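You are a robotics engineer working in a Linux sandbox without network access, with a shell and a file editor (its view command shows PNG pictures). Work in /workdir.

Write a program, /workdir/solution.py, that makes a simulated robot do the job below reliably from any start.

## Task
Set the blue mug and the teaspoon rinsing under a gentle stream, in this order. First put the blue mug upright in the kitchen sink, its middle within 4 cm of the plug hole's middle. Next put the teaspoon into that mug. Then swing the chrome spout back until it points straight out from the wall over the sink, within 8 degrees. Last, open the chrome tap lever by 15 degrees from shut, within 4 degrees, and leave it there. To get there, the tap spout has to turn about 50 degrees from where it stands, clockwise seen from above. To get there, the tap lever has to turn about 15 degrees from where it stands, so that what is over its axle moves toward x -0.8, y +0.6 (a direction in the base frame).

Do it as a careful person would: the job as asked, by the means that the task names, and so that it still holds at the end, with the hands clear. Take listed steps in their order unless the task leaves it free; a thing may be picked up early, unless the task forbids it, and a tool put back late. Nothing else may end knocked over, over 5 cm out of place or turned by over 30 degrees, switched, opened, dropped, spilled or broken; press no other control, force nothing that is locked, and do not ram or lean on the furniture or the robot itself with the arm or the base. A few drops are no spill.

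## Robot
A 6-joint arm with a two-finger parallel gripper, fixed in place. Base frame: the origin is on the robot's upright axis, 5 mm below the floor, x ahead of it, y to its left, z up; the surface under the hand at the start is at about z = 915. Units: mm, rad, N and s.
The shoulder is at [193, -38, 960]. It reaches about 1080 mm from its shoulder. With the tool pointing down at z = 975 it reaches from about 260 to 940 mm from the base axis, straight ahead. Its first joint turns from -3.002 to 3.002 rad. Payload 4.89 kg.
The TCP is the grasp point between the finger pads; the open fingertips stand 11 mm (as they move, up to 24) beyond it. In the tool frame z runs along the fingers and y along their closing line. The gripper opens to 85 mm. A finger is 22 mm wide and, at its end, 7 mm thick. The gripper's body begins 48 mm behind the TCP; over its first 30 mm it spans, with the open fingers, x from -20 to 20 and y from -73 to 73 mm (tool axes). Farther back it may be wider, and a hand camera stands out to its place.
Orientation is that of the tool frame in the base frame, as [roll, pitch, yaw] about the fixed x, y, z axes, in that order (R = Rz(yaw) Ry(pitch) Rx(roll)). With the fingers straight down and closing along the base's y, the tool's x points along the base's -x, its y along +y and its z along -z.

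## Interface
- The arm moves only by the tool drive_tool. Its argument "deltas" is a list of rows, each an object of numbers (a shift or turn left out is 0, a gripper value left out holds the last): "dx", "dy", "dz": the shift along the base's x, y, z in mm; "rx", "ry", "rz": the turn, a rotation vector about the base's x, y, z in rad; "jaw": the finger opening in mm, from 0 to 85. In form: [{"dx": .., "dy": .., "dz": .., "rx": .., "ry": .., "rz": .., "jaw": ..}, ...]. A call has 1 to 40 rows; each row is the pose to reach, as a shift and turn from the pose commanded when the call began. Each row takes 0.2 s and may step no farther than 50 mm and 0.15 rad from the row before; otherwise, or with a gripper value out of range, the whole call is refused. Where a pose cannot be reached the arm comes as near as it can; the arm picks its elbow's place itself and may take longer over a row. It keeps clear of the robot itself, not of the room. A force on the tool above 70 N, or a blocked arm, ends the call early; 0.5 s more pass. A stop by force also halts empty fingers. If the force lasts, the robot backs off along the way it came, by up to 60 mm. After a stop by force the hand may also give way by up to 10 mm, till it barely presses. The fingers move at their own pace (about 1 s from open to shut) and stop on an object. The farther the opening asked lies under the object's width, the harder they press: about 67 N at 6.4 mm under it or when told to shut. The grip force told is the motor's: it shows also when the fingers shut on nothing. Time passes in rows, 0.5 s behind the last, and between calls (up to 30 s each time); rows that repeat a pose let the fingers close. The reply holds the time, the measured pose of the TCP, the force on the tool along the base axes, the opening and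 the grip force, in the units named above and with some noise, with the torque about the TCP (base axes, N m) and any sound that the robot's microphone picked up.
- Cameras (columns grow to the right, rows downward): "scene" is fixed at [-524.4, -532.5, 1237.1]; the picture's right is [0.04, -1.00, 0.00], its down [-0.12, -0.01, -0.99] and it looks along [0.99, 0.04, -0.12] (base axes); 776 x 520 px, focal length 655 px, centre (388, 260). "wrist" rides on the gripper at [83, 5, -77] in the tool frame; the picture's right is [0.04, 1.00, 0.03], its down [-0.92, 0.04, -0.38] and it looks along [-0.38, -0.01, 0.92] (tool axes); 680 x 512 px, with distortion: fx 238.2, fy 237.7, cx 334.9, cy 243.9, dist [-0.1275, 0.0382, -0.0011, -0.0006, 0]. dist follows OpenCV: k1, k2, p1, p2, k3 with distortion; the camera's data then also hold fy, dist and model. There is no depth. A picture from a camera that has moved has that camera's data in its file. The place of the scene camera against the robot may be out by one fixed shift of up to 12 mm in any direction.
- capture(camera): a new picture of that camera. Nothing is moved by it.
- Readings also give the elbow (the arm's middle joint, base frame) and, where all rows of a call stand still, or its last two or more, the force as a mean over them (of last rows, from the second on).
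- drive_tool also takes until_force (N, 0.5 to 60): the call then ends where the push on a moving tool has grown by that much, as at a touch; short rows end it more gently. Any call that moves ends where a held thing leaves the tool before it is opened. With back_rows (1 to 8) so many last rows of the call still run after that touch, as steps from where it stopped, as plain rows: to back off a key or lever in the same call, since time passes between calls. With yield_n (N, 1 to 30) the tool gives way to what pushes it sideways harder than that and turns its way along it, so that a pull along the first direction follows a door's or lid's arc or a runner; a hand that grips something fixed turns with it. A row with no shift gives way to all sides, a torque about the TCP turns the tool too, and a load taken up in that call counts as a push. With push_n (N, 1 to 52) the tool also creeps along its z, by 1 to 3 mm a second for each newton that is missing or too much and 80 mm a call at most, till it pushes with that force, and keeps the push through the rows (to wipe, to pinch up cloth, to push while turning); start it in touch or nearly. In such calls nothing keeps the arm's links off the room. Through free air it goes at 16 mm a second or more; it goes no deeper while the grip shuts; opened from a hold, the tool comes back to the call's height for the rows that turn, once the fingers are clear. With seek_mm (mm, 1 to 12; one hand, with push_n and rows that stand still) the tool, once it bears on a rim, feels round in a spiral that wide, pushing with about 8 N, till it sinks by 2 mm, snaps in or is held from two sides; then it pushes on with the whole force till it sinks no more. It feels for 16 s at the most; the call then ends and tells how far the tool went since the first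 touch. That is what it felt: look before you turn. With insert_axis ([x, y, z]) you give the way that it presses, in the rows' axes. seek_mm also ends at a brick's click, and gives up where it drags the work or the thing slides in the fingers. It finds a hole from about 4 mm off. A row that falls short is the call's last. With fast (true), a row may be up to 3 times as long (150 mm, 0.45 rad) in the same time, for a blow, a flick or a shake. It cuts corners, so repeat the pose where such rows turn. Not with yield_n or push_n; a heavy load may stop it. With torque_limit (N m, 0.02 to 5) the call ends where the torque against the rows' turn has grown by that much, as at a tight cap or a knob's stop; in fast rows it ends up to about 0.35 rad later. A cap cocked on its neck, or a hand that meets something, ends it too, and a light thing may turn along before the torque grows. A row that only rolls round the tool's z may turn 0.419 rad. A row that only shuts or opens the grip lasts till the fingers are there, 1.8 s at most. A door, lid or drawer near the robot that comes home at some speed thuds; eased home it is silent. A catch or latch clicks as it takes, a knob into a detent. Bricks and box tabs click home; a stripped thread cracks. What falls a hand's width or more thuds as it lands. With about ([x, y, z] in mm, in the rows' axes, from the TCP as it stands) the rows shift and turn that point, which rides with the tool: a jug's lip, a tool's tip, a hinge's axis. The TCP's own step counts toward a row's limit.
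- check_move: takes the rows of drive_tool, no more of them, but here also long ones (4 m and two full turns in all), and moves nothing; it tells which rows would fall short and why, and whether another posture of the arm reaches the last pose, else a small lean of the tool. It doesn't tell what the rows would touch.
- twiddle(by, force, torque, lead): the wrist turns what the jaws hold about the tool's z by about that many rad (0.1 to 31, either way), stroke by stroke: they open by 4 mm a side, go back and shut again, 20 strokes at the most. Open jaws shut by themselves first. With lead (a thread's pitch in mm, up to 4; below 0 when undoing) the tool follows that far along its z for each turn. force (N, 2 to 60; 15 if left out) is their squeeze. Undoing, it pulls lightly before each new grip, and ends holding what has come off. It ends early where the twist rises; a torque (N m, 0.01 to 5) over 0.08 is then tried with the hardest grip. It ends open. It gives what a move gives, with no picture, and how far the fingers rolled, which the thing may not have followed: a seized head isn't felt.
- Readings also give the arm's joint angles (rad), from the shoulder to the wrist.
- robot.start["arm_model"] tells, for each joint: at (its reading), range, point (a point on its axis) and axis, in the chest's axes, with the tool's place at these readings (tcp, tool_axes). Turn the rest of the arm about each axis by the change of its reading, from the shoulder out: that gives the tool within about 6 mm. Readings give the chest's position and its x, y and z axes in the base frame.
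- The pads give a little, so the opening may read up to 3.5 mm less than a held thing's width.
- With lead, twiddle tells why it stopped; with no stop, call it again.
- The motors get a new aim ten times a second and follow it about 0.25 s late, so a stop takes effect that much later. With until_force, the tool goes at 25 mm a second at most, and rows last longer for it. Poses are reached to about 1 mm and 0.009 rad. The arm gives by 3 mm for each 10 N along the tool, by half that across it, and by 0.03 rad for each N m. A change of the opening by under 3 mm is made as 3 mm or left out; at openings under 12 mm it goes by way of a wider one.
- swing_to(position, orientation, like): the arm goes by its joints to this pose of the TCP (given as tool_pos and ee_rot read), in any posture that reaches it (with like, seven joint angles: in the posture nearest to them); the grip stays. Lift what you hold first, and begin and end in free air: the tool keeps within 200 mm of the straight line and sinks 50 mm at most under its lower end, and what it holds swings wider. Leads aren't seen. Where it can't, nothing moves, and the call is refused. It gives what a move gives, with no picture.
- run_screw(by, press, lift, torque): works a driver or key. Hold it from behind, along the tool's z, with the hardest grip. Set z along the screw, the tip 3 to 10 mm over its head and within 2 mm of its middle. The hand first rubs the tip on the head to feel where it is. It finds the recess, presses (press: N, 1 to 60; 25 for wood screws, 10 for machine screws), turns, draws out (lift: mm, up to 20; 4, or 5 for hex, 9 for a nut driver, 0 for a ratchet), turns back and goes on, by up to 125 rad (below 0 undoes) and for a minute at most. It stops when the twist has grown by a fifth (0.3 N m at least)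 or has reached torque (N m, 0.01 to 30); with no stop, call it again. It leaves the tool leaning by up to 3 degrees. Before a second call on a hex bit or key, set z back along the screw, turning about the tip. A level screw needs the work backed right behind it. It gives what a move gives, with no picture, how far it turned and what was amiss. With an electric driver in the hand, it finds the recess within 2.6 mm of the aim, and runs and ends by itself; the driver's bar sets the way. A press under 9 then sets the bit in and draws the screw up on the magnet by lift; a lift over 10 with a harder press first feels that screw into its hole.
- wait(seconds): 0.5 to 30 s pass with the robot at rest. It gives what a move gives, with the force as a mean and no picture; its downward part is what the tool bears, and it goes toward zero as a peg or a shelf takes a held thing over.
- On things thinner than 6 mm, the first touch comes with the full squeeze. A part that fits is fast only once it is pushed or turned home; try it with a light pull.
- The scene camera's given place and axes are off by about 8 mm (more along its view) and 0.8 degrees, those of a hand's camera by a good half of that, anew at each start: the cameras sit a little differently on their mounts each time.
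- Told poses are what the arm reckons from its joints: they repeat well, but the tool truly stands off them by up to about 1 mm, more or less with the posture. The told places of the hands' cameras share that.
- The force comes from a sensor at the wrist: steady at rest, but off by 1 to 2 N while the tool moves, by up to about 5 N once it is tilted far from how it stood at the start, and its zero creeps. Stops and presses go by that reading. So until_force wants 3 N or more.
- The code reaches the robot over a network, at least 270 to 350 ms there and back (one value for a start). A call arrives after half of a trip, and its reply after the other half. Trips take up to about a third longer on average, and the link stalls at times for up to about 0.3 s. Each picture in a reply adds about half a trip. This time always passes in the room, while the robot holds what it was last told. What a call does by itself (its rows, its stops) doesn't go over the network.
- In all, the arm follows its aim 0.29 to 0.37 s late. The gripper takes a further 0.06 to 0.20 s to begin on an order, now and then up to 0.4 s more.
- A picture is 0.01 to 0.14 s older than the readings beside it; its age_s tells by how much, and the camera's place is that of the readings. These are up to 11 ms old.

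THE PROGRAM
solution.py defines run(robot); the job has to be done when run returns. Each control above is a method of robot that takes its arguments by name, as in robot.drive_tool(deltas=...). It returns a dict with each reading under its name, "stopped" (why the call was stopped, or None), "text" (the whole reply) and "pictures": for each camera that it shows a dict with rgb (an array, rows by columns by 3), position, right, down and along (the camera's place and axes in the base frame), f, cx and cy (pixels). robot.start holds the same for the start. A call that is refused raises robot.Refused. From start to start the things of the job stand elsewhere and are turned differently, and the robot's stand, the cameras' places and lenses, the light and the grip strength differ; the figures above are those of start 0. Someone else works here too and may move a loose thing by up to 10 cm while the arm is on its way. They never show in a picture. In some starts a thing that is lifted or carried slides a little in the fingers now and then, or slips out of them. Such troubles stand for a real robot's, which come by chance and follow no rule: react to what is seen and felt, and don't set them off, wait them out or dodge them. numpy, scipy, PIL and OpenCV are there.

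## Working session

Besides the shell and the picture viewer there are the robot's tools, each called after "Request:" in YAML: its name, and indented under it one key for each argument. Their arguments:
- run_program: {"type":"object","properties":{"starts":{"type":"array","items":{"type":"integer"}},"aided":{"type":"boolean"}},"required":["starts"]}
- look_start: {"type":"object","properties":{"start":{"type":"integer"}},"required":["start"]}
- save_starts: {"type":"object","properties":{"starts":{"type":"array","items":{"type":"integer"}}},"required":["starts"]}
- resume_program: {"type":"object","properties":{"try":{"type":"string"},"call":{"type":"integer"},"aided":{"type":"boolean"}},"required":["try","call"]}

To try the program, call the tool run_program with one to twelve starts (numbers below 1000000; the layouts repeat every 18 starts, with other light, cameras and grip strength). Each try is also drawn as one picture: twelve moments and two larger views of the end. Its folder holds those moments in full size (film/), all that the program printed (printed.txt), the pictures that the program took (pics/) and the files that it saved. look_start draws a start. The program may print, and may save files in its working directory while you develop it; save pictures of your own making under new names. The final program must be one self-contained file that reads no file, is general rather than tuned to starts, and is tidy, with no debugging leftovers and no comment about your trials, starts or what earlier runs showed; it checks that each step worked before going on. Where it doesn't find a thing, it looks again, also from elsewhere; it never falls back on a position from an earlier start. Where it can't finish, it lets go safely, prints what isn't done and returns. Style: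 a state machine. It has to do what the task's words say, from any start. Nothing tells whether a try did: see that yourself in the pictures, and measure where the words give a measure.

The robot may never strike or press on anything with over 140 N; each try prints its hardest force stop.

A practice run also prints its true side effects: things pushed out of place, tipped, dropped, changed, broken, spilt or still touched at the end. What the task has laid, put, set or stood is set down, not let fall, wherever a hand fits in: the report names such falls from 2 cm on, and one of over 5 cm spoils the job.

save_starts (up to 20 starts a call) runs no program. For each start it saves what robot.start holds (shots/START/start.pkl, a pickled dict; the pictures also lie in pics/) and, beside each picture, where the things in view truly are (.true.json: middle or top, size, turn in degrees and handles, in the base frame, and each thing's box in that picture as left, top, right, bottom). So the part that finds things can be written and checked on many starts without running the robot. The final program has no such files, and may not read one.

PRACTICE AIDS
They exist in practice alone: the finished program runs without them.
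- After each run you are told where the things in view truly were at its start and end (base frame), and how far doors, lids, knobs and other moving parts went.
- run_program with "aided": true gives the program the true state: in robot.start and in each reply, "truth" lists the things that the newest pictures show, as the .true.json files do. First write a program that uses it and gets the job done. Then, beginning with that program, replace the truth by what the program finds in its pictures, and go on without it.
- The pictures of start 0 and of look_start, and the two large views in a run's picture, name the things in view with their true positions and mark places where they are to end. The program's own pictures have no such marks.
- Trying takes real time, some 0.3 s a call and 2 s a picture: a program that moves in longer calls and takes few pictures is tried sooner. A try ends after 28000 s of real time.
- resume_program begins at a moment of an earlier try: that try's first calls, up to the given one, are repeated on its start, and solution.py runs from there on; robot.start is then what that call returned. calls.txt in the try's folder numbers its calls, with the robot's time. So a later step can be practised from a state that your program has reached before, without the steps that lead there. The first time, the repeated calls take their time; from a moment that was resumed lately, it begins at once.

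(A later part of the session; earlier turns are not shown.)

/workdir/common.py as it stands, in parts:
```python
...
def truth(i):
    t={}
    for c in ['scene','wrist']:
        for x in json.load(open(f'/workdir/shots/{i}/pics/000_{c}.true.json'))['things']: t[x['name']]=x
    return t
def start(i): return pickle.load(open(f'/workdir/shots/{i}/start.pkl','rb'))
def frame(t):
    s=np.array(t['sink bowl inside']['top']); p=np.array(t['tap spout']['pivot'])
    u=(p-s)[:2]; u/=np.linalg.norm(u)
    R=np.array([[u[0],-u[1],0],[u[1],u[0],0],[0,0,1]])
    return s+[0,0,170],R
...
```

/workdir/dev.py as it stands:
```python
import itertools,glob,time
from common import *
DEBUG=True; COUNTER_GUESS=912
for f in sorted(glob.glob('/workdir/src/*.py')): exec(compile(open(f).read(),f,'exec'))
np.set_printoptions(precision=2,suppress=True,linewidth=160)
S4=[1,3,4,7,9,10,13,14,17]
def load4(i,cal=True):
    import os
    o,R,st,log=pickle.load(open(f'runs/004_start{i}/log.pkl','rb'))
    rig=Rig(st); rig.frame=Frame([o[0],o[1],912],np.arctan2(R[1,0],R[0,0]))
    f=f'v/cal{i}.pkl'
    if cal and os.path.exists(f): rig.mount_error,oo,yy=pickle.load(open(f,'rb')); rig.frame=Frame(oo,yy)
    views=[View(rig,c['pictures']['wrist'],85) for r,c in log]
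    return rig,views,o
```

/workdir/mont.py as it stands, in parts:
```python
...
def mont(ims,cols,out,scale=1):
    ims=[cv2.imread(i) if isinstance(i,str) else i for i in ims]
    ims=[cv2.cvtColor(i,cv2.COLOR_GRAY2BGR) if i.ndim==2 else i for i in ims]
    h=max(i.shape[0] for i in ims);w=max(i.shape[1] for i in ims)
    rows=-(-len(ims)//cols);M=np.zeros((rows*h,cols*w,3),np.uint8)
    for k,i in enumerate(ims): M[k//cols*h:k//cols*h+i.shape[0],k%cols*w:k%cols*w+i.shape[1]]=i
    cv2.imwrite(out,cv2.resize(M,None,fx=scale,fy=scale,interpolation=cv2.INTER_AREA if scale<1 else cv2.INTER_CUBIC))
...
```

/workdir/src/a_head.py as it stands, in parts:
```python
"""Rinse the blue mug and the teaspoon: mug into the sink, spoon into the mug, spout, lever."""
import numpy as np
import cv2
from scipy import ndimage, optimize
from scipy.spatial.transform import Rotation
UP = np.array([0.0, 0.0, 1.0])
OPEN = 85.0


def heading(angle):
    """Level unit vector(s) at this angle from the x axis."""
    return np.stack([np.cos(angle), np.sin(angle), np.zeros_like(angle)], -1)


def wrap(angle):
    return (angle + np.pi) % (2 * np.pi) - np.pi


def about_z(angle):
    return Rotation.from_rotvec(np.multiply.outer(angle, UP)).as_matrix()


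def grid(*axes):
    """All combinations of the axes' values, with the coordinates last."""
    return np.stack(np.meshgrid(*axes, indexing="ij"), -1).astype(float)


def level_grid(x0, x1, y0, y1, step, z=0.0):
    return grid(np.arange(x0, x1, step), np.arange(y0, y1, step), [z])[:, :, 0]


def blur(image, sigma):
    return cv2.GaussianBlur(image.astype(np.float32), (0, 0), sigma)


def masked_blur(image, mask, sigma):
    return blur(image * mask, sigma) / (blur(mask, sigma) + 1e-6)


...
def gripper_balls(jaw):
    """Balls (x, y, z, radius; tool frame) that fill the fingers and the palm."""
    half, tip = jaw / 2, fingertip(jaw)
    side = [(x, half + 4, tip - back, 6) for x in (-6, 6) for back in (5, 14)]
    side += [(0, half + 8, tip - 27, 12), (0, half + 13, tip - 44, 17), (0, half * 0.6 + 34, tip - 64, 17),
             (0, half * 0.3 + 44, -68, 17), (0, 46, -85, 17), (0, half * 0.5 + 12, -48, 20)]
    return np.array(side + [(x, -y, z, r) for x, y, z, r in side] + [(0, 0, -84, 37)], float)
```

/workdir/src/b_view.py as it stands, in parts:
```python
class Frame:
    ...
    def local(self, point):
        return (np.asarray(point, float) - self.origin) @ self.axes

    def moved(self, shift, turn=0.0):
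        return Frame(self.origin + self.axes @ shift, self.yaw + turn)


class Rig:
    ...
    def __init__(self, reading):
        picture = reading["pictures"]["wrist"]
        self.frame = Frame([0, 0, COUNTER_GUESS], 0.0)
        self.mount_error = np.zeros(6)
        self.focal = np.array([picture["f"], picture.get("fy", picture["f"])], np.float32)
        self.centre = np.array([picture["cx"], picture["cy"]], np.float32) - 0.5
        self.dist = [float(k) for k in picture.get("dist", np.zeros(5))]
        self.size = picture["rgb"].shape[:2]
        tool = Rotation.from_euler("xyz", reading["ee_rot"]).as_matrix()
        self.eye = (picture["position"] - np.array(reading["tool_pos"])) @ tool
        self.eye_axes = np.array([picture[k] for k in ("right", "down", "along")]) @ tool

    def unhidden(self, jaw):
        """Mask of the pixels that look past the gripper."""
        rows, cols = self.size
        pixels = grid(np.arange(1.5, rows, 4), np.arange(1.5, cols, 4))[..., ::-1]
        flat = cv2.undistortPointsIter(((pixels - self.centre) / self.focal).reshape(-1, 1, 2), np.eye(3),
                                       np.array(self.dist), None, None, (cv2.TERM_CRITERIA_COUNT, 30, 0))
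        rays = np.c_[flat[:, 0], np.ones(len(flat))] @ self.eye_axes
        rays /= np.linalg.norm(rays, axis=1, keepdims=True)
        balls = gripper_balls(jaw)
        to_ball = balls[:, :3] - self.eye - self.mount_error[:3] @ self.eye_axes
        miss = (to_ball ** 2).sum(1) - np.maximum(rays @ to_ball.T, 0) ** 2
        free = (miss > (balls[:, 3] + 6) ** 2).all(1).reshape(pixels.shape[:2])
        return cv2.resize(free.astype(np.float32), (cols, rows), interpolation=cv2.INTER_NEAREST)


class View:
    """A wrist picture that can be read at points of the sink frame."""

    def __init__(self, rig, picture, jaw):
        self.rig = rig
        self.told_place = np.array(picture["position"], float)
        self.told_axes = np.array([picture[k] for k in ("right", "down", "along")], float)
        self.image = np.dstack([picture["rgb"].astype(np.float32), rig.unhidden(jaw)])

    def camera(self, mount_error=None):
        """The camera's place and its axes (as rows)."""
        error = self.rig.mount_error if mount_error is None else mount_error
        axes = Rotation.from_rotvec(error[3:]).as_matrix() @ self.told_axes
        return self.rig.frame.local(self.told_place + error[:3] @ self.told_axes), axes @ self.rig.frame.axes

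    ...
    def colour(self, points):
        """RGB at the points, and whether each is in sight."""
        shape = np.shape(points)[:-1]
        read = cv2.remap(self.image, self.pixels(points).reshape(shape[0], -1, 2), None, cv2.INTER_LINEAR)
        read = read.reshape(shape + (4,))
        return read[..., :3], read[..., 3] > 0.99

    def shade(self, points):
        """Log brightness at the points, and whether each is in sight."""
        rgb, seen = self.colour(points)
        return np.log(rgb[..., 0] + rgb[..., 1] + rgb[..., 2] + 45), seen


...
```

```bash
cd /workdir; python3 -W ignore -c "
from dev import *
ims=[]
for i in (9,14):
    rig,views,o=load4(i)
    v=views[3].image; ims.append(cv2.resize((v[...,2::-1]*1.3+(1-v[...,3:])*[0,0,50]).clip(0,255).astype(np.uint8),None,fx=.7,fy=.7))
acc=[]
for i in S4:
    rig,views,o=load4(i)
    P=level_grid(-340,340,-340,340,1,2)
    for k in (0,1,12,13):
        s,m=views[k].shade(P); s[~m]=np.nan; acc.append(s-np.nanmedian(s))
acc=np.array(acc)
g=np.nanmean(acc,0); gx,gy=np.gradient(acc,axis=(1,2)); E=np.nan_to_num(np.nanmedian(np.hypot(gx,gy),0))
from scipy.signal import find_peaks
for n,p in (('x',np.nanmean(np.abs(np.nanmean(gx[:,:,380:480],2)),0)),('y',np.nanmean(np.abs(np.nanmean(gy[:,230:400],1)),0))):
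    k=find_peaks(np.nan_to_num(p),prominence=.008)[0]; print(n,list(zip((k-340).tolist(),(p[k]*1000).astype(int).tolist())))
a=(np.nan_to_num(g)*150+128).clip(0,255).astype(np.uint8)
mont([np.vstack(ims),a],2,'v/a.png',.9)
# drain
for z in (-160,-165,-170,-175,-180):
  out=[]
  for i in S4[:6]:
    rig,views,o=load4(i)
    P=level_grid(-20,90,-55,55,1,z);cs=[]
    for k in (0,1,10,11,12,13):
        s,m=views[k].shade(P)
        r=np.hypot(*np.mgrid[-40:41,-40:41]);T=-((r>20)&(r<29)).astype(np.float32)
        f=cv2.matchTemplate(s,T,cv2.TM_CCOEFF_NORMED);f=cv2.resize(f,None,fx=5,fy=5,interpolation=cv2.INTER_CUBIC);u=np.unravel_index(f.argmax(),f.shape);cs.append((np.array(u)-2)/5+[20,-15])
    out.append(np.r_[np.mean(cs,0),np.std(cs,0)])
  print(z,np.mean(out,0))
"
```

```text
x [(-335, 27), (-315, 112), (-225, 84), (-221, 53), (-185, 162), (-171, 40), (-156, 38), (-53, 15), (-32, 18), (-15, 19), (6, 17), (41, 16), (70, 31), (76, 32), (181, 106), (188, 46), (283, 25), (302, 35), (311, 25)]
y [(-312, 9), (-269, 66), (-233, 76), (-228, 136), (-155, 26), (-80, 23), (-19, 15), (15, 14), (84, 11), (149, 20), (212, 22), (229, 110), (267, 35)]
-160 [25.93  3.44  0.99  2.81]
-165 [27.73  1.71  0.53  1.52]
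-170 [29.51  0.01  0.46  0.49]
-175 [31.32 -1.67  0.79  1.33]
-180 [33.12 -3.37  1.3   2.63]
```

View /workdir/v/a.png

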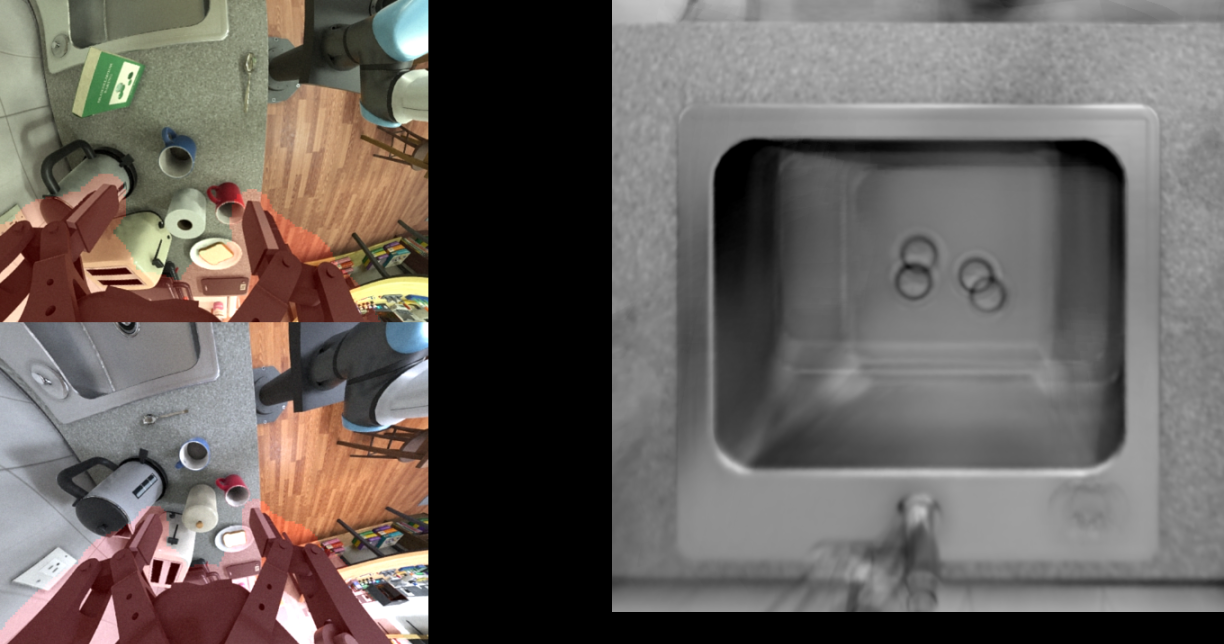

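```bash
cd /workdir; python3 - <<'E'
s=open('src/a_head.py').read()
s=s.replace('import numpy as np\nimport cv2\n','import itertools\n\nimport cv2\nimport numpy as np\n')
s=s.replace('OPEN = 85.0\n','''OPEN = 85.0

# The sink unit in its own frame (mm): origin over the bowl's middle at counter height, x toward the wall.
COUNTER_GUESS = 912.0
MOUTH, MOUTH_CORNER = np.array([184.0, 229.0]), 52.0
BOWL, FLOOR = np.array([173.0, 218.0]), -170.0
RIM_FRONT, RIM_BACK, RIM_SIDE = -225.0, 283.0, 268.0
COUNTER_FRONT, WALL = -315.0, 305.0
DRAIN = np.array([30.0, 0.0, FLOOR])
''')
open('src/a_head.py','w').write(s)
E
cat > src/c_sink.py <<'E'


def sink_edges():
    """Points on the outlines of the sink and on the counter's edge, with the angles of their normals."""
    edges = [(COUNTER_FRONT, y, 0) for y in np.arange(-400, 700, 10.0)]
    edges += [(RIM_FRONT, y, 0) for y in np.arange(-250, 251, 10.0)]
    straight = MOUTH - MOUTH_CORNER
    for side in (-1, 1):
        edges += [(x, side * RIM_SIDE, np.pi / 2) for x in np.arange(-210, 260, 10.0)]
        edges += [(side * MOUTH[0], y, 0) for y in np.arange(-straight[1], straight[1], 6.0)]
        edges += [(x, side * MOUTH[1], np.pi / 2) for x in np.arange(-straight[0], straight[0], 6.0)]
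    for angle in np.arange(0.06, 2 * np.pi, 0.12):
        out = heading(angle)[:2]
        edges.append((*(np.sign(out) * straight + MOUTH_CORNER * out), angle))
    edges = np.array(edges)
    return edges * [1, 1, 0], edges[:, 2]


def edge_field(view, plane, sigma, weak):
    """Edge strength (0 to 1) as a vector at twice the gradient's angle."""
    shade, seen = view.shade(plane)
    gx, gy = np.gradient(blur(shade, sigma))
    weight = ndimage.minimum_filter(seen, int(6 * sigma) | 1) / (gx * gx + gy * gy + weak * weak)
    return np.dstack([(gx * gx - gy * gy) * weight, 2 * gx * gy * weight]).astype(np.float32)


def ring_field(view, plane, step):
    """How much each point of the plane looks like the middle of the plug hole's dark ring."""
    half = int(38 / step)
    radius = np.hypot(*np.mgrid[-half:half + 1, -half:half + 1]) * step
    ring = blur((radius < 21) | (radius > 29), 2.0 / step)
    ring = (ring - ring.mean()) / (ring.std() * ring.size)
    shade, seen = view.shade(plane)
    shade = shade - shade.mean()
    spread = cv2.blur(shade * shade, ring.shape) - cv2.blur(shade, ring.shape) ** 2
    return cv2.filter2D(shade, -1, ring) / np.sqrt(spread + 0.01) * ndimage.minimum_filter(seen, len(ring))


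def search_sink(views):
    """The best fitting sink frame anywhere around the robot, and its score."""
    step, half = 5.0, 165
    plane = level_grid(-1100, 1300, -1300, 1300, step)
    edges = np.mean([edge_field(view, plane, 1.0, 0.02) for view in views], 0)
    rings = np.float32(np.max([ring_field(view, plane + FLOOR * UP, step) for view in views], 0))
    rings = ndimage.maximum_filter(rings, 3)
    points, normals = sink_edges()
    base = views[0].rig.frame.local(np.zeros(3))
    best = (-1.0, None)
    for yaw in np.radians(np.arange(-90, 90, 1.5)):
        rows, cols = np.round(points @ about_z(yaw).T / step).astype(int).T[:2] + half
        template = np.zeros((2 * half + 1, 2 * half + 1, 2), np.float32)
        template[rows, cols] = heading(2 * (normals + yaw))[:, :2] / len(points)
        score = sum(cv2.filter2D(edges[..., k], -1, template[..., k], borderType=cv2.BORDER_CONSTANT) for k in (0, 1))
        score += 0.2 * np.roll(rings, -np.round(about_z(yaw) @ DRAIN / step).astype(int)[:2], (0, 1))
        score[(base - plane) @ heading(yaw) > COUNTER_FRONT - 100] = -1
        spot = np.unravel_index(score.argmax(), score.shape)
        if score[spot] > best[0]:
            best = (score[spot], views[0].rig.frame.moved(plane[spot], yaw))
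    return best


def refine_sink(rig, views):
    """Turn the sink frame onto the edges and shift it onto the plug hole. False if they aren't there."""
    step = 2.0
    plane = level_grid(-380, 330, -470, 770, step)
    edges = np.mean([edge_field(view, plane + UP, 1.0, 0.03) for view in views], 0)
    points, normals = sink_edges()

    def misfit(move):
        cells = ((points @ about_z(move[2] / 300).T - plane[0, 0])[:, :2] + move[:2]).T / step
        found = [ndimage.map_coordinates(edges[..., k], cells, order=1) for k in (0, 1)]
        return -np.mean(found[0] * np.cos(2 * normals) + found[1] * np.sin(2 * normals))

    move = optimize.brute(misfit, [slice(-24, 25, 4)] * 2 + [slice(-16, 17, 2)])
    rig.frame = rig.frame.moved(np.r_[move[:2], 0], move[2] / 300)
    floor = level_grid(-55, 56, -55, 56, 1.0) + DRAIN
    rings = np.sort([ring_field(view, floor, 1.0)[40:-40, 40:-40] for view in views], 0)[-4:].mean(0)
    weight = np.maximum(rings - 0.85 * rings.max(), 1e-9)
    shift = np.r_[np.array(ndimage.center_of_mass(weight)) - 15, 0]
    DEBUG and print("sink", np.round(move, 1), round(misfit(move), 2), shift.round(1), rings.max().round(2))  #DBG
    rig.frame = rig.frame.moved(shift)
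    return rings.max() > 0.4
E
cat > t_sink.py <<'E'
from dev import *
import os
for i in sorted(map(int,os.listdir('shots'))):
    st=start(i);o,R=frame(truth(i));rig=Rig(st);t=time.time()
    s,f=search_sink([View(rig,st['pictures']['wrist'],85)])
    print(f'{i}: {s:.2f} {np.linalg.norm((f.origin-o)[:2]):.0f} {np.degrees(f.yaw-np.arctan2(R[1,0],R[0,0])):.1f}',end=' | ')
print(time.time()-t)
for i in S4:
    rig,views,o=load4(i);y=rig.frame.yaw;rig.frame=rig.frame.moved(np.array([11,-9,0]),.02)
    print(refine_sink(rig,views),rig.frame.local(o),np.degrees(rig.frame.yaw-y).round(2))
E
python3 t_sink.py
```

```text
0: 0.76 6 0.0 | 1: 0.50 6 0.2 | 2: 0.65 6 -0.3 | 3: 0.51 3 -0.6 | 4: 0.75 14 -1.2 | 5: 0.45 36 -0.6 | 6: 0.59 12 1.3 | 7: 0.84 1 0.7 | 8: 0.90 11 0.9 | 9: 0.73 9 -1.1 | 10: 0.56 11 0.9 | 11: 0.52 8 0.3 | 12: 0.79 3 0.7 | 13: 0.77 8 0.1 | 14: 0.60 4 0.6 | 15: 0.65 5 -0.9 | 16: 0.83 4 -0.4 | 17: 0.75 6 0.2 | 18: 0.85 6 0.0 | 19: 0.70 8 0.2 | 20: 0.84 5 -0.3 | 21: 0.55 8 -0.6 | 22: 0.79 9 0.3 | 23: 0.82 6 -0.6 | 24: 0.68 9 -0.2 | 25: 0.72 1 -0.8 | 26: 0.78 4 -0.6 | 27: 0.78 3 0.4 | 1000: 0.87 6 0.7 | 1001: 0.76 8 0.3 | 1002: 0.72 14 0.7 | 1003: 0.68 6 -1.4 | 1004: 0.81 14 0.6 | 1005: 0.73 12 0.6 | 1006: 0.56 8 1.1 | 1007: 0.74 9 -1.3 | 54321: 0.78 8 0.6 | 765432: 0.59 7 1.5 | 2.9724628925323486
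sink [-12.2  12.6  -7.1] -0.37 [ 1.5 -2.7  0. ] 0.86
True [ 0.   -0.66 -0.14] -0.22
sink [-12.6  10.   -6.7] -0.32 [ 2.  -1.1  0. ] 0.87
True [-0.14  0.38  0.4 ] -0.13
sink [-11.7  12.5  -7.3] -0.41 [ 1.  -3.5  0. ] 0.91
True [-0.09  0.24 -1.27] -0.24
sink [-14.2  10.5  -7.8] -0.39 [ 0.6 -1.6  0. ] 0.89
True [ 2.8   0.44 -1.58] -0.34
sink [-10.2  12.1  -6.2] -0.4 [ 1.6 -2.4  0. ] 0.89
True [-2.15 -0.48 -0.45] -0.04
sink [-13.   12.4  -6.2] -0.36 [ 1.5 -3.5  0. ] 0.89
True [ 0.77  0.33 -1.43] -0.04
sink [-12.1  12.6  -7. ] -0.38 [ 1.2 -3.5  0. ] 0.91
True [0.15 0.18 0.84] -0.19
sink [-10.7  13.2  -5.1] -0.35 [ 1.8 -3.2  0. ] 0.87
True [-1.79 -0.75  0.66] 0.17
sink [-12.7   9.9  -8.4] -0.39 [ 0.9 -2.1  0. ] 0.9
True [ 1.02  1.42 -0.93] -0.47
```

```bash
cd /workdir; python3 - <<'E'
s=open('src/b_view.py').read()
a=s.index('    def unhidden'); b=s.index('class View')
s=s[:a]+'''    def unhidden(self, jaw):
        """Mask of the pixels that look past the gripper."""
        balls = gripper_balls(jaw)
        to_ball = (balls[:, :3] - self.eye) @ self.eye_axes.T - self.mount_error[:3]
        miss = (to_ball ** 2).sum(1) - np.maximum(self.rays @ to_ball.T, 0) ** 2
        free = (miss > (balls[:, 3] + 5) ** 2).all(-1)
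        return cv2.resize(free.astype(np.float32), self.size[::-1], interpolation=cv2.INTER_NEAREST)


'''+s[b:]
s=s.replace('''"along")]) @ tool

''','''"along")]) @ tool
        self.rays = self.half_size_rays()

    def half_size_rays(self):
        """Unit rays (camera axes) of the picture at half its size."""
        pixels = grid(np.arange(0.5, self.size[0] - 1, 2), np.arange(0.5, self.size[1] - 1, 2))[..., ::-1]
        flat = cv2.undistortPointsIter(((pixels - self.centre) / self.focal).reshape(-1, 1, 2), np.eye(3),
                                       np.array(self.dist), None, None, (cv2.TERM_CRITERIA_COUNT, 40, 0))
        rays = np.c_[flat[:, 0], np.ones(len(flat))].reshape(pixels.shape[:2] + (3,))
        return (rays / np.linalg.norm(rays, axis=-1, keepdims=True)).astype(np.float32)

''',1)
open('src/b_view.py','w').write(s)
E
cat > src/d_stereo.py <<'E'


def stereo_image(view):
    """Half-size channels that compare well between pictures: brightness, two hues and fine detail."""
    small = cv2.resize(view.image, view.rig.rays.shape[1::-1], interpolation=cv2.INTER_AREA)
    rgb, seen = view.colour(level_grid(-300, 0, 280, 700, 10))
    grey = np.median(rgb[seen], 0) if seen.sum() > 50 else np.median(small[..., :3], (0, 1))
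    red, green, blue = np.moveaxis(np.log(small[..., :3] / grey + 0.2), -1, 0)
    bright = (red + green + blue) / 3
    channels = np.dstack([bright * 0.5, red - green, blue - green, np.tanh((bright - blur(bright, 2)) * 12) * 0.2])
    channels[small[..., 3] < 0.99] = np.nan
    return channels.astype(np.float32)


def smooth_costs(costs, small=0.03, large=0.45):
    """Semi-global smoothing of a cost volume (rows, columns, levels)."""
    total = np.zeros_like(costs)
    for turned, out in ((costs, total), (costs.swapaxes(0, 1), total.swapaxes(0, 1))):
        for order in (range(len(turned)), reversed(range(len(turned)))):
            run = np.zeros_like(turned[0])
            for k in order:
                best = np.minimum(run, large)
                best[:, 1:] = np.minimum(best[:, 1:], run[:, :-1] + small)
                best[:, :-1] = np.minimum(best[:, :-1], run[:, 1:] + small)
                run = turned[k] + best
                run -= run.min(1, keepdims=True)
                out[k] += run
    return total


def sweep_heights(view, image, others):
    """The height that each half-size pixel sees, by sweeping level planes through (view, image) pairs."""
    place, axes = view.camera()
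    rays = view.rig.rays @ np.float32(axes)
    usable = (rays[..., 2] < -0.25) & np.isfinite(image[..., 0])
    slopes = rays / np.minimum(rays[..., 2:], -0.25)
    levels = place[2] * (1 - 1 / np.r_[np.arange(0.32, 2, 0.04), np.arange(2, 4.6, 0.07)])
    costs = np.empty(usable.shape + (len(levels),), np.float32)
    for k, level in enumerate(levels):
        points = np.float32(place) + slopes * np.float32(level - place[2])
        best = second = np.full(usable.shape, 0.25, np.float32)
        for other, other_image in others:
            there = cv2.remap(other_image, other.pixels(points) / 2 - 0.25, None, cv2.INTER_LINEAR,
                              borderValue=(9, 9, 9, 9))
            cost = cv2.blur(np.fmin(cv2.transform(cv2.absdiff(there, image), np.ones((1, 4))), 0.35), (3, 3))
            best, second = np.minimum(best, cost), np.minimum(second, np.maximum(best, cost))
        costs[..., k] = (best + second) * usable
    return np.where(usable, levels[smooth_costs(costs).argmin(-1)], np.nan).astype(np.float32)


def map_clutter(views):
    """Heights of what stands on the counter beside the sink. What no view sees through counts as solid."""
    images = [stereo_image(view) for view in views]
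    places = np.array([view.camera()[0] for view in views])
    cells = grid(MAP_X, MAP_Y, np.arange(15, TALLEST, CELL))
    through, onto, facing = (np.zeros(cells.shape[:3]) for _ in range(3))
    for view, image, place in zip(views, images, places):
        gaps = np.linalg.norm(places - place, axis=1)
        partners = [k for k in np.argsort(gaps) if gaps[k] > 45][:5]
        heights = sweep_heights(view, image, [(views[k], images[k]) for k in partners])
        DEBUG and DBG.append(heights)  #DBG
        pixels = view.pixels(cells).reshape(len(cells), -1, 2) / 2 - 0.25
        over = cells[..., 2] - cv2.remap(heights, pixels, None, cv2.INTER_NEAREST,
                                         borderValue=np.nan).reshape(cells.shape[:3])
        through += over > 10
        onto += (over <= 10) & (over > -20)
        facing += np.isfinite(over)
    DEBUG and DBG.append((through, onto, facing))  #DBG
    solid = (through <= onto) | (through <= 0.2 * facing)
    return solid
E
cat >> src/a_head.py <<'E'


CELL, TALLEST = 6.0, 310.0
MAP_X, MAP_Y = np.arange(-330, 301, CELL), np.arange(240, 841, CELL)
E
sed -i 's/^DEBUG=True;/DBG=[];DEBUG=True;/' dev.py
cat > t_st.py <<'E'
from dev import *
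import sys
for i in map(int,sys.argv[1:]):
    rig,views,o=load4(i);t=time.time();DBG.clear()
    solid=map_clutter(views[2:]);print(i,time.time()-t)
    pickle.dump(DBG,open(f'v/st{i}.pkl','wb'))
E
python3 t_st.py 3 9 & python3 t_st.py 4 10; wait
python3 -c "
from dev import *
cm=lambda h:cv2.applyColorMap((np.nan_to_num(h,nan=-40)*.72+30).clip(0,255).astype(np.uint8),cv2.COLORMAP_TURBO)
ims=[]
for i in (3,4,9,10):
    rig,views,o=load4(i);D=pickle.load(open(f'v/st{i}.pkl','rb'));th,on,fa=D[-1]
    solid=((th<=on)|(th<=.2*fa))&(fa>0);z=np.arange(15,TALLEST,CELL)
    ims+=[cv2.resize(views[3].image[...,2::-1].astype(np.uint8),(340,256)),cm(D[1]),cv2.resize(cm((solid*z).max(2)),None,fx=2.4,fy=2.4,interpolation=0),cv2.resize(cm(((solid&(on>=2))*z).max(2)),None,fx=2.4,fy=2.4,interpolation=0)]
mont(ims,4,'v/a.png')
"
```

```text
4 66.92235374450684
10 60.90382933616638
3 65.65548181533813
9 62.6516489982605
```

View /workdir/v/a.png

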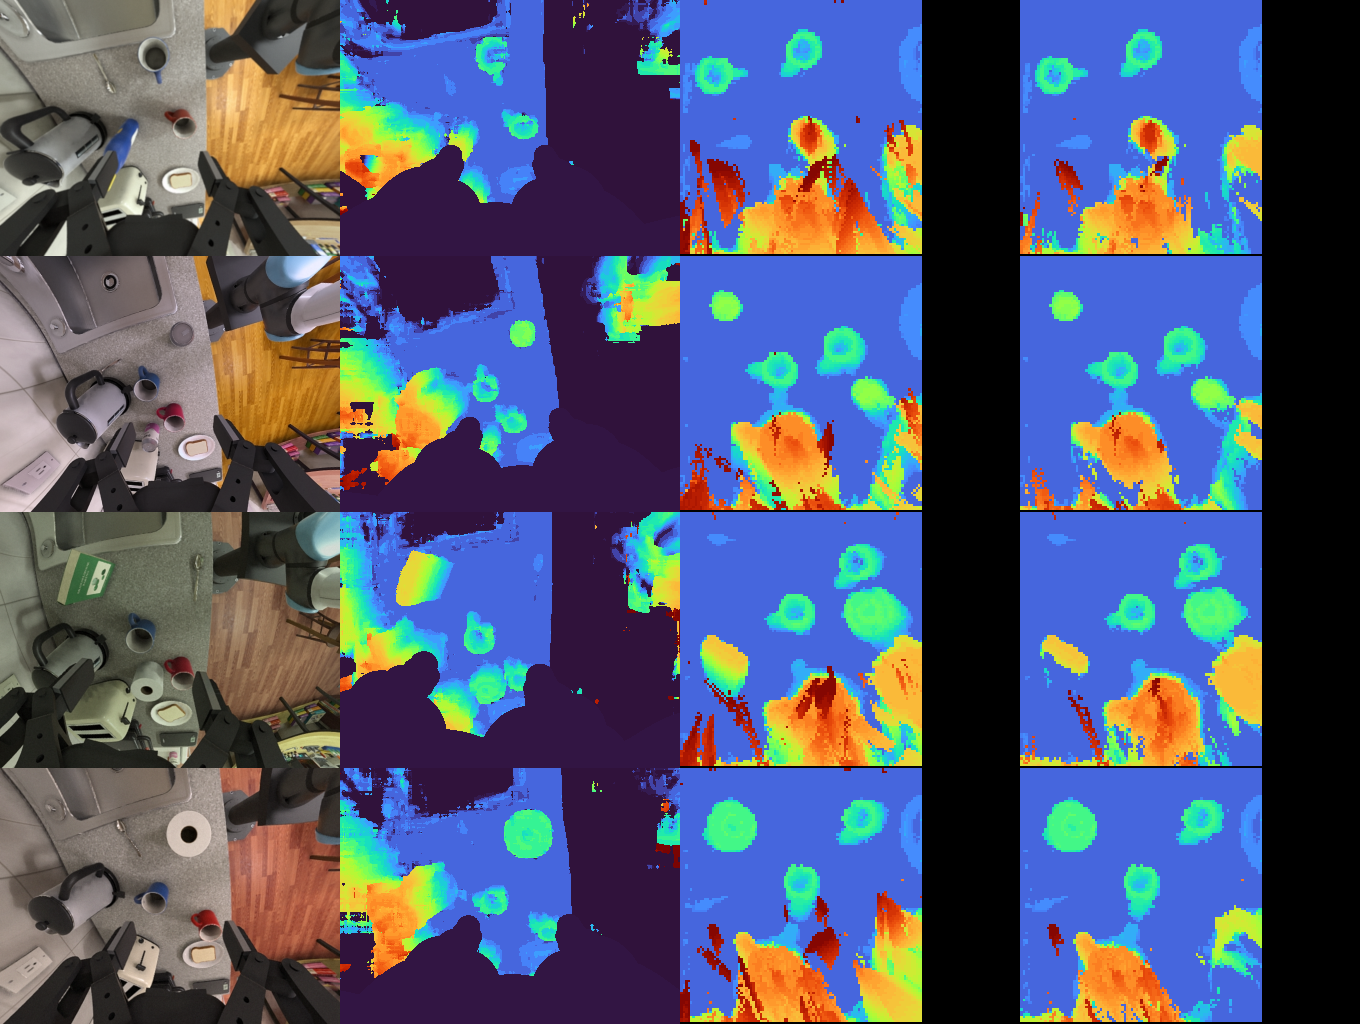

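```bash
cd /workdir; cat > src/d_stereo.py <<'E'


PINHOLE = np.array([[110.0, 0, 180], [0, 110.0, 130], [0, 0, 1]])
PINHOLE_RAYS = np.dstack([grid(np.arange(220), np.arange(360))[..., ::-1],
                          np.ones((220, 360))]) @ np.linalg.inv(PINHOLE).T


def stereo_image(view):
    """A small pinhole picture in channels that compare well: brightness, two hues and fine detail."""
    place, axes = view.camera()
    small = cv2.remap(blur(view.image, 0.9), view.pixels(place + 500 * PINHOLE_RAYS @ axes), None, cv2.INTER_LINEAR)
    rgb, seen = view.colour(level_grid(-300, 0, 280, 700, 10))
    grey = np.median(rgb[seen] if seen.sum() > 50 else small[small[..., 3] > 0.99, :3], 0)
    red, green, blue = np.moveaxis(np.log(small[..., :3] / grey + 0.2), -1, 0)
    bright = (red + green + blue) / 3
    channels = np.dstack([bright * 0.5, red - green, blue - green, np.tanh((bright - blur(bright, 2)) * 12) * 0.2])
    return (np.clip(channels * 160 + 128.5, 1, 255) * (small[..., 3:] > 0.99)).astype(np.uint8)


def smooth_costs(costs, small=0.03, large=0.45):
    """Semi-global smoothing of a cost volume (rows, columns, levels)."""
    total = np.zeros_like(costs)
    for turned, out in ((costs, total), (costs.swapaxes(0, 1), total.swapaxes(0, 1))):
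        for order in (range(len(turned)), reversed(range(len(turned)))):
            run = np.zeros_like(turned[0])
            for k in order:
                best = np.minimum(run, large)
                best[:, 1:] = np.minimum(best[:, 1:], run[:, :-1] + small)
                best[:, :-1] = np.minimum(best[:, :-1], run[:, 1:] + small)
                run = turned[k] + best
                run -= run.min(1, keepdims=True)
                out[k] += run
    return total


def sweep_heights(view, image, others):
    """The height that each pinhole pixel sees, by sweeping level planes through (view, image) pairs."""
    place, axes = view.camera()
    to_ray = axes.T @ np.linalg.inv(PINHOLE)
    usable = ((PINHOLE_RAYS @ axes)[..., 2] < -0.25) & (image[..., 0] > 0)
    levels = place[2] * (1 - 1 / np.r_[np.arange(0.28, 2, 0.04), np.arange(2, 4.6, 0.07)])
    cameras = [other.camera() for other, _ in others]
    costs = []
    for level in levels:
        best = second = np.full(usable.shape, 0.25, np.float32)
        for (other_place, other_axes), (_, other_image) in zip(cameras, others):
            across = np.eye(3) + np.outer(place - other_place, UP) / (level - place[2])
            there = cv2.warpPerspective(other_image, PINHOLE @ other_axes @ across @ to_ray, usable.shape[::-1],
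                                        flags=cv2.INTER_LINEAR | cv2.WARP_INVERSE_MAP)
            differs = np.minimum(cv2.transform(cv2.absdiff(there, image), np.ones((1, 4))), 56)
            cost = cv2.boxFilter(differs, cv2.CV_32F, (3, 3)) / 160
            best, second = np.minimum(best, cost), np.minimum(second, np.maximum(best, cost))
        costs.append((best + second) * usable)
    return np.where(usable, levels[smooth_costs(np.dstack(costs)).argmin(-1)], np.nan).astype(np.float32)


def height_seen(view, points):
    """The height of whatever the view sees in the direction of each point (nan if unknown)."""
    place, axes = view.camera()
    seen = (points.reshape(len(points), -1, 3) - place) @ (PINHOLE @ axes).T
    pixels = np.float32(np.where(seen[..., 2:] > 1, seen[..., :2] / np.maximum(seen[..., 2:], 1), -1))
    return cv2.remap(view.heights, pixels, None, cv2.INTER_NEAREST, borderValue=np.nan).reshape(points.shape[:-1])


def map_clutter(views):
    """Heights of what stands on the counter beside the sink. What is hidden from all views counts as solid."""
    images = [stereo_image(view) for view in views]
    places = np.array([view.camera()[0] for view in views])
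    cells = grid(MAP_X, MAP_Y, np.arange(18, TALLEST, CELL))
    through, onto, facing = (np.zeros(cells.shape[:3]) for _ in range(3))
    for view, image, place in zip(views, images, places):
        gaps = np.linalg.norm(places - place, axis=1)
        partners = [k for k in np.argsort(gaps) if gaps[k] > 45][:5]
        view.heights = sweep_heights(view, image, [(views[k], images[k]) for k in partners])
        over = cells[..., 2] - height_seen(view, cells)
        through += over > 10
        onto += (over <= 10) & (over > -20)
        facing += np.isfinite(over)
    solid = ((through <= onto) | (through <= 0.2 * facing)) & (facing > 0)
    underpinned = np.cumsum(solid, 2) > 0.25 * np.arange(1, solid.shape[2] + 1)
    parts, _ = ndimage.label(solid)
    standing = np.isin(parts, parts[..., 0]) & solid & underpinned
    heights = ndimage.median_filter((standing * cells[..., 2]).max(2), 3)
    return heights * (heights > 26)
E
cat >> dev.py <<'E'
cm=lambda h:cv2.applyColorMap((np.nan_to_num(h,nan=-40)*.72+30).clip(0,255).astype(np.uint8),cv2.COLORMAP_TURBO)
def load4s(i):
    rig,views,o=load4(i);H,hs=pickle.load(open(f'v/st{i}.pkl','rb'))
    for v,h in zip(views[2:],hs): v.heights=h
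    return rig,views[2:],H
BLUE={1:(260,551,-45),3:(374,411,132),14:(621,133,14)}
E
cat > t_st.py <<'E'
from dev import *
ims=[];acc=[];acc2=[]
for i in S4:
    rig,views,o=load4(i);t=time.time()
    H=map_clutter(views[2:]);print(i,round(time.time()-t),end='; ')
    pickle.dump((H,[v.heights for v in views[2:]]),open(f'v/st{i}.pkl','wb'))
    ims.append(cv2.resize(cm(H),None,fx=2.4,fy=2.4,interpolation=0))
    sp=truth(i)['teaspoon'];c=rig.frame.local(sp['centre']);a=np.radians(sp['yaw'])-rig.frame.yaw
    P=level_grid(-84,84,-40,40,2/3)@about_z(a).T+c
    for v in views[2:]:
        s,m=v.shade(P)
        if m.all() and not (height_seen(v,P)>25).any() and np.linalg.norm((v.camera()[0]-c)[:2])<200: acc.append(np.hypot(*np.gradient(s)));acc2.append(s-np.median(s))
ims.append(np.hstack([np.mean(acc,0)*5000,np.mean(acc2,0)*500+128]).clip(0,255).astype(np.uint8))
mont(ims,5,'v/a.png')
E
python3 t_st.py
```

```text
1 6; 3 5; 4 5; 7 6; 9 5; 10 5; 13 5; 14 5; 17 5; 
```

View /workdir/v/a.png

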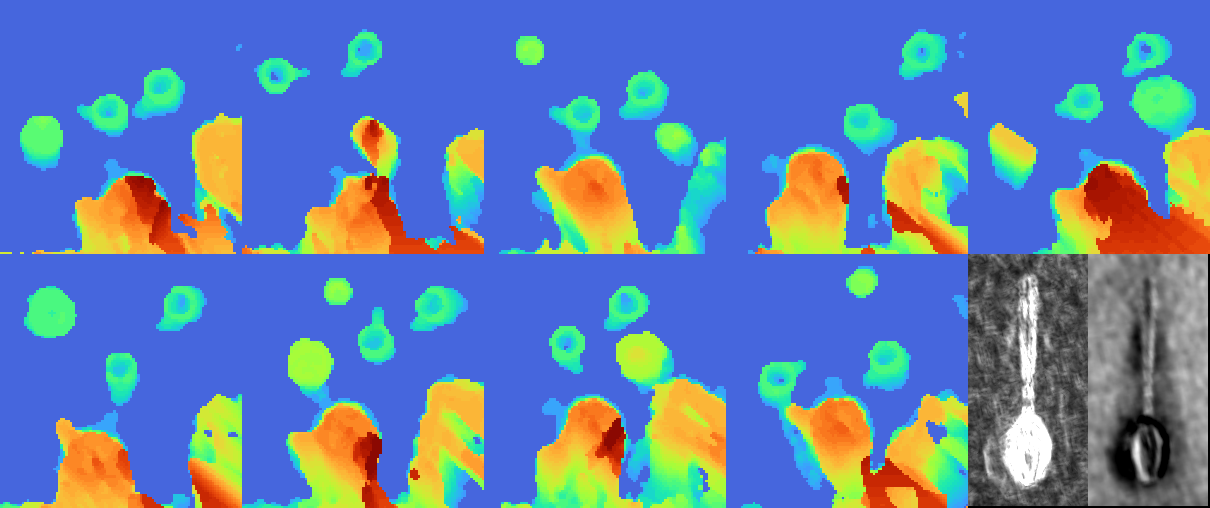

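```bash
cd /workdir; cat > src/e_things.py <<'E'


@dataclass
class Mug:
    foot: np.ndarray
    radius: float = 39.0
    height: float = 95.0
    handle: float = 0.0
    score: float = 0.0


def blueness(view, points):
    """0 to 1 at each point, and whether it is in sight."""
    rgb, seen = view.colour(points)
    red, green, blue = np.moveaxis(np.log(rgb / view.rig.grey + 6), -1, 0)
    return np.clip(np.minimum((blue - red - 0.12) / 0.5, (blue - green - 0.04) / 0.22), 0, 1), seen


def mug_score(views, feet, radius, height, margin):
    """How well an upright mug at each foot point explains where blue begins and ends in the views."""
    total = np.zeros((4, len(feet)))
    count = np.zeros_like(total)
    rim, near = np.linspace(-2.0, 2.0, 17), np.linspace(-1.2, 1.2, 9)
    levels = np.linspace(0.12, 0.9, 7) * height
    for view in views:
        to_eye = view.camera()[0] - feet
        bearing, away = np.arctan2(to_eye[:, 1:2], to_eye[:, :1]), np.hypot(to_eye[:, :1], to_eye[:, 1:2])
        flank = np.arccos(np.minimum(radius / away, 1)) + 0 * levels
        wall_shows = np.clip((away - radius) / to_eye[:, 2:] * 8 - 0.6, 0, 1)
        borders = [(rim, (radius, height - margin), (radius - 3 - margin, height)),
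                   (near, (radius - margin, 3), (radius + margin, 3)),
                   (flank, (radius - margin, levels), (radius + margin, levels)),
                   (-flank, (radius - margin, levels), (radius + margin, levels))]
        for k, (angles, *sides) in enumerate(borders):
            (inside, seen), (outside, also) = (
                blueness(view, feet[:, None] + r * heading(bearing + angles) + np.multiply.outer(z, UP))
                for r, z in sides)
            weight = seen * also * wall_shows
            total[k] += (weight * (inside - outside)).mean(1)
            count[k] += weight.mean(1)
    return np.array([0.4, 0.2, 0.2, 0.2]) @ (total / np.maximum(count, 0.4 * len(views)))


def fit_mug(views, mug, reach, free_size=False):
    """The mug as the views show it within reach of where it is expected."""
    feet = level_grid(-reach, reach + 1, -reach, reach + 1, 3.0).reshape(-1, 3) + mug.foot
    foot = feet[mug_score(views, feet, mug.radius, mug.height, 4.0).argmax()]

    def changed(by):
        size = np.array([mug.radius, mug.height]) * (1 + 0.1 * np.tanh(by[2:] / 6) if free_size else 1)
        return replace(mug, foot=foot + np.r_[by[:2], 0], radius=size[0], height=size[1])

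    def misfit(by, margin=2.0):
        trial = changed(by)
        return -mug_score(views, trial.foot[None], trial.radius, trial.height, margin)[0]

    best = descend(misfit, np.zeros(4 if free_size else 2), 2.0)
    mug = replace(changed(best), score=-misfit(best, 4.0))
    angles = np.radians(np.arange(0, 360, 4.0))
    loop = np.array([(10, 80), (18, 79), (26, 73), (32, 62), (33, 50), (29, 38)])
    points = mug.foot + heading(angles)[:, None] * (mug.radius + loop[:, :1]) + loop[:, 1:] * UP
    blue = sum(np.where(seen, value, 0.3).mean(1) for value, seen in (blueness(view, points) for view in views))
    return replace(mug, handle=angles[blue.argmax()])


def find_mug(views, feet):
    """The best mug with its foot near one of these points."""
    scores = np.concatenate([mug_score(views, part, Mug.radius, Mug.height, 6.0)
                             for part in np.array_split(feet, len(feet) // 4000 + 1)])
    DEBUG and DBG.append((feet, scores))  #DBG
    return fit_mug(views, Mug(feet[scores.argmax()]), 9, free_size=True)


@dataclass
class Spoon:
    """Its middle on the surface it lies on, and the direction from handle to bowl."""
    middle: np.ndarray
    yaw: float
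    score: float = 0.0


def spoon_outside(along, across):
    """About how far points (spoon axes) lie outside the outline of the handle and of the bowl."""
    half_width = np.interp(along, [-70, -55, 15, 25], [4.5, 5.5, 2.5, 3.0])
    handle = np.maximum(np.abs(across) - half_width, np.abs(along + 23) - 47)
    bowl = (np.hypot((along - 47) / 23, across / 14.5) - 1) * 17
    return handle, bowl


def spoon_evidence(views, plane, step):
    """Mean edge field and edge strength over the views that see each point of the plane."""
    fields, strength, count = 0, 0, 0
    for view in views:
        shade, seen = view.shade(plane)
        if view.heights is not None:
            seen &= ~(height_seen(view, plane) > plane[..., 2] + 30)
        if seen.sum() < 500:
            continue
        slope = np.hypot(*np.gradient(blur(shade, 1.2 / step)))
        field = edge_field(view, plane, 1.2 / step, 3.0 * np.median(slope[seen]) + 0.002 * step)
        to_eye = view.camera()[0] - plane
        weight = seen * (to_eye[..., 2] / np.linalg.norm(to_eye, axis=-1)) ** 4
        fields = fields + field * weight[..., None]
        strength = strength + np.linalg.norm(field, axis=-1) * weight
        count = count + weight
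    count = count + np.full(plane.shape[:2], 0.05)
    return np.float32(fields / count[..., None] * np.ones(2)), np.float32((strength + 0.008) / count)


def find_spoon(views, bounds, level, step=2.0, yaws=np.radians(np.arange(0, 360, 3.0))):
    """The best spoon lying on this level with its middle within bounds (x0, x1, y0, y1)."""
    half = int(88 / step)
    plane = level_grid(*(np.array(bounds) + np.array([-1, 1, -1, 1]) * half * step), step, level + 7)
    field, strength = spoon_evidence(views, plane, step)
    offsets = np.mgrid[-half:half + 1, -half:half + 1] * step
    best = Spoon(plane[half, half], 0.0, -1.0)
    DEBUG and DBG.append((plane[half:-half, half:-half], strength, []))  #DBG

    def mean_over(image, mask, minus):
        return cv2.matchTemplate(image, np.float32(mask / mask.sum() - minus / minus.sum()), cv2.TM_CCORR)

    for yaw in yaws:
        handle, bowl = spoon_outside(*np.tensordot(about_z(yaw)[:2, :2].T, offsets, 1))
        around = (np.minimum(handle, bowl) > 4) & (np.minimum(handle, bowl) < 14)
        lengthwise = field @ np.float32(-heading(2 * yaw)[:2])
        handle_score = mean_over(lengthwise, np.clip((2.5 - handle) / step, 0, 1), around & (handle < bowl))
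        bowl_score = mean_over(strength - 0.4 * lengthwise, np.clip((2.5 - bowl) / step, 0, 1), around & (bowl < handle))
        score = np.sqrt(np.maximum(handle_score, 0) * np.maximum(bowl_score, 0))
        DEBUG and DBG[-1][2].append(score)  #DBG
        i, j = np.unravel_index(score.argmax(), score.shape)
        if score[i, j] > best.score:
            best = Spoon(plane[i + half, j + half] - 7 * UP, yaw, float(score[i, j]))
    return best
E
python3 - <<'E'
s=open('src/a_head.py').read()
s=s.replace('import itertools\n','import itertools\nfrom dataclasses import dataclass, replace\n')
s=s.replace('''def masked_blur(image, mask, sigma):
    return blur(image * mask, sigma) / (blur(mask, sigma) + 1e-6)
''','''def descend(misfit, start, step):
    """The nearest minimum of a function whose unknowns are all in about millimetres."""
    simplex = start + np.r_[np.zeros((1, len(start))), step * np.eye(len(start))]
    return optimize.minimize(misfit, start, method="Nelder-Mead",
                             options=dict(initial_simplex=simplex, xatol=0.1, fatol=1e-3)).x
''')
open('src/a_head.py','w').write(s)
s=open('src/b_view.py').read()
s=s.replace('''        self.mount_error = np.zeros(6)
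''','''        self.mount_error = np.zeros(6)
        self.grey = np.ones(3, np.float32)
''')
s=s.replace('''        self.rig = rig
''','''        self.rig = rig
        self.heights = None
''')
s+='''

def balance_white(rig, views):
    """Take the grey counter as the camera's neutral colour."""
    counter = [rgb[seen] for rgb, seen in (view.colour(level_grid(-300, 0, 280, 700, 10)) for view in views)]
    grey = np.median(np.concatenate(counter), 0)
    rig.grey = grey / grey.mean()
'''
open('src/b_view.py','w').write(s)
E
cat > t_th.py <<'E'
from dev import *
for i in S4:
    rig,views,H=load4s(i);balance_white(rig,views);t=time.time();DBG.clear()
    T=truth(i);b=BLUE.get(i,(*T['mug']['centre'][:2],T['mug']['yaw']))
    feet=grid(MAP_X,MAP_Y,[0])[:,:,0][ndimage.maximum_filter(H,11)>50]
    m=find_mug(views,feet);f,s=DBG[-1];far=np.linalg.norm(f-m.foot,axis=1)>50
    a=np.radians(b[2])-rig.frame.yaw
    print(i,'mug',((m.foot-rig.frame.local([*b[:2],0]))@about_z(a))[:2],f'r{m.radius:.1f} h{m.height:.1f} dyaw{np.degrees(wrap(m.handle-a)):.0f} s{m.score:.2f} {s.max():.2f}/{s[far].max():.2f} {time.time()-t:.1f}s',end=' ');t=time.time()
    sp=find_spoon(views,(-300,220,270,720),0);P,st,S=DBG[-1];S=np.array(S);a=np.radians(T['teaspoon']['yaw'])-rig.frame.yaw
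    far=np.linalg.norm(P-sp.middle,axis=-1)>60;opp=np.abs(wrap(np.radians(np.arange(0,360,3))-a))>.5
    print('spoon',((sp.middle-rig.frame.local(T['teaspoon']['centre']))@about_z(a))[:2],f'{np.degrees(wrap(sp.yaw-a)):.0f} s{sp.score:.2f}/{S.max(0)[far].max():.2f}/{S[opp].max():.2f} {time.time()-t:.1f}s')
E
python3 t_th.py
```

```text
1 mug [-18.06  -0.47] r38.4 h93.1 dyaw2 s0.63 0.62/0.10 1.0s spoon [-205.24  383.71] 140 s0.25/0.23/0.25 0.5s
3 mug [-18.82   0.73] r37.6 h89.2 dyaw-0 s0.52 0.55/0.19 1.2s spoon [ 218.34 -192.55] 98 s0.30/0.30/0.30 0.5s
4 mug [-17.46  -0.13] r37.9 h89.8 dyaw2 s0.65 0.60/0.11 1.5s spoon [1.97 1.04] -1 s0.27/0.25/0.25 0.5s
7 mug [-19.87   0.62] r38.6 h93.1 dyaw2 s0.68 0.68/0.15 0.9s spoon [363.89 163.98] -111 s0.31/0.28/0.31 0.5s
9 mug [-19.5   0.2] r37.8 h88.9 dyaw-1 s0.59 0.55/0.11 1.3s spoon [-328.32  371.58] -63 s0.26/0.23/0.26 0.5s
10 mug [-19.08  -0.3 ] r37.7 h91.1 dyaw0 s0.66 0.63/0.06 1.1s spoon [76.3  47.03] -112 s0.31/0.26/0.31 0.5s
13 mug [-17.39   0.07] r37.8 h90.4 dyaw-2 s0.58 0.55/0.09 1.1s spoon [ 46.99 439.59] -165 s0.26/0.25/0.26 0.5s
14 mug [-18.83   1.16] r37.6 h89.0 dyaw-1 s0.60 0.60/0.08 1.2s spoon [ 95.01 203.71] -116 s0.26/0.26/0.26 0.5s
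17 mug [-18.78   1.79] r38.6 h96.2 dyaw-0 s0.64 0.63/0.10 0.9s spoon [ 386.76 -124.21] 74 s0.32/0.31/0.32 0.5s
```

```bash
cd /workdir; python3 -W ignore -c "
from dev import *
ims=[];ims2=[]
for i in (1,3,14):
    rig,views,H=load4s(i)
    P=level_grid(-330,200,240,720,2,7)
    f,s=spoon_evidence(views,P,2.)
    D=[]
    for v in views:
        sh,m=v.shade(P);m&=~(height_seen(v,P)>37)
        u=(sh*100-420).clip(0,255).astype(np.uint8);d=np.abs(blur(u,.5)-cv2.medianBlur(u,13));d=d/np.median(d[m]);d=d*d/(d*d+16);d[~m]=np.nan;D.append(d)
    ims.append((s*400).clip(0,255).astype(np.uint8));ims2.append((np.nan_to_num(np.nanmean(D,0))*400).clip(0,255).astype(np.uint8))
mont(ims+ims2,3,'v/a.png',1.5)
"
```

```text
(no output)
```

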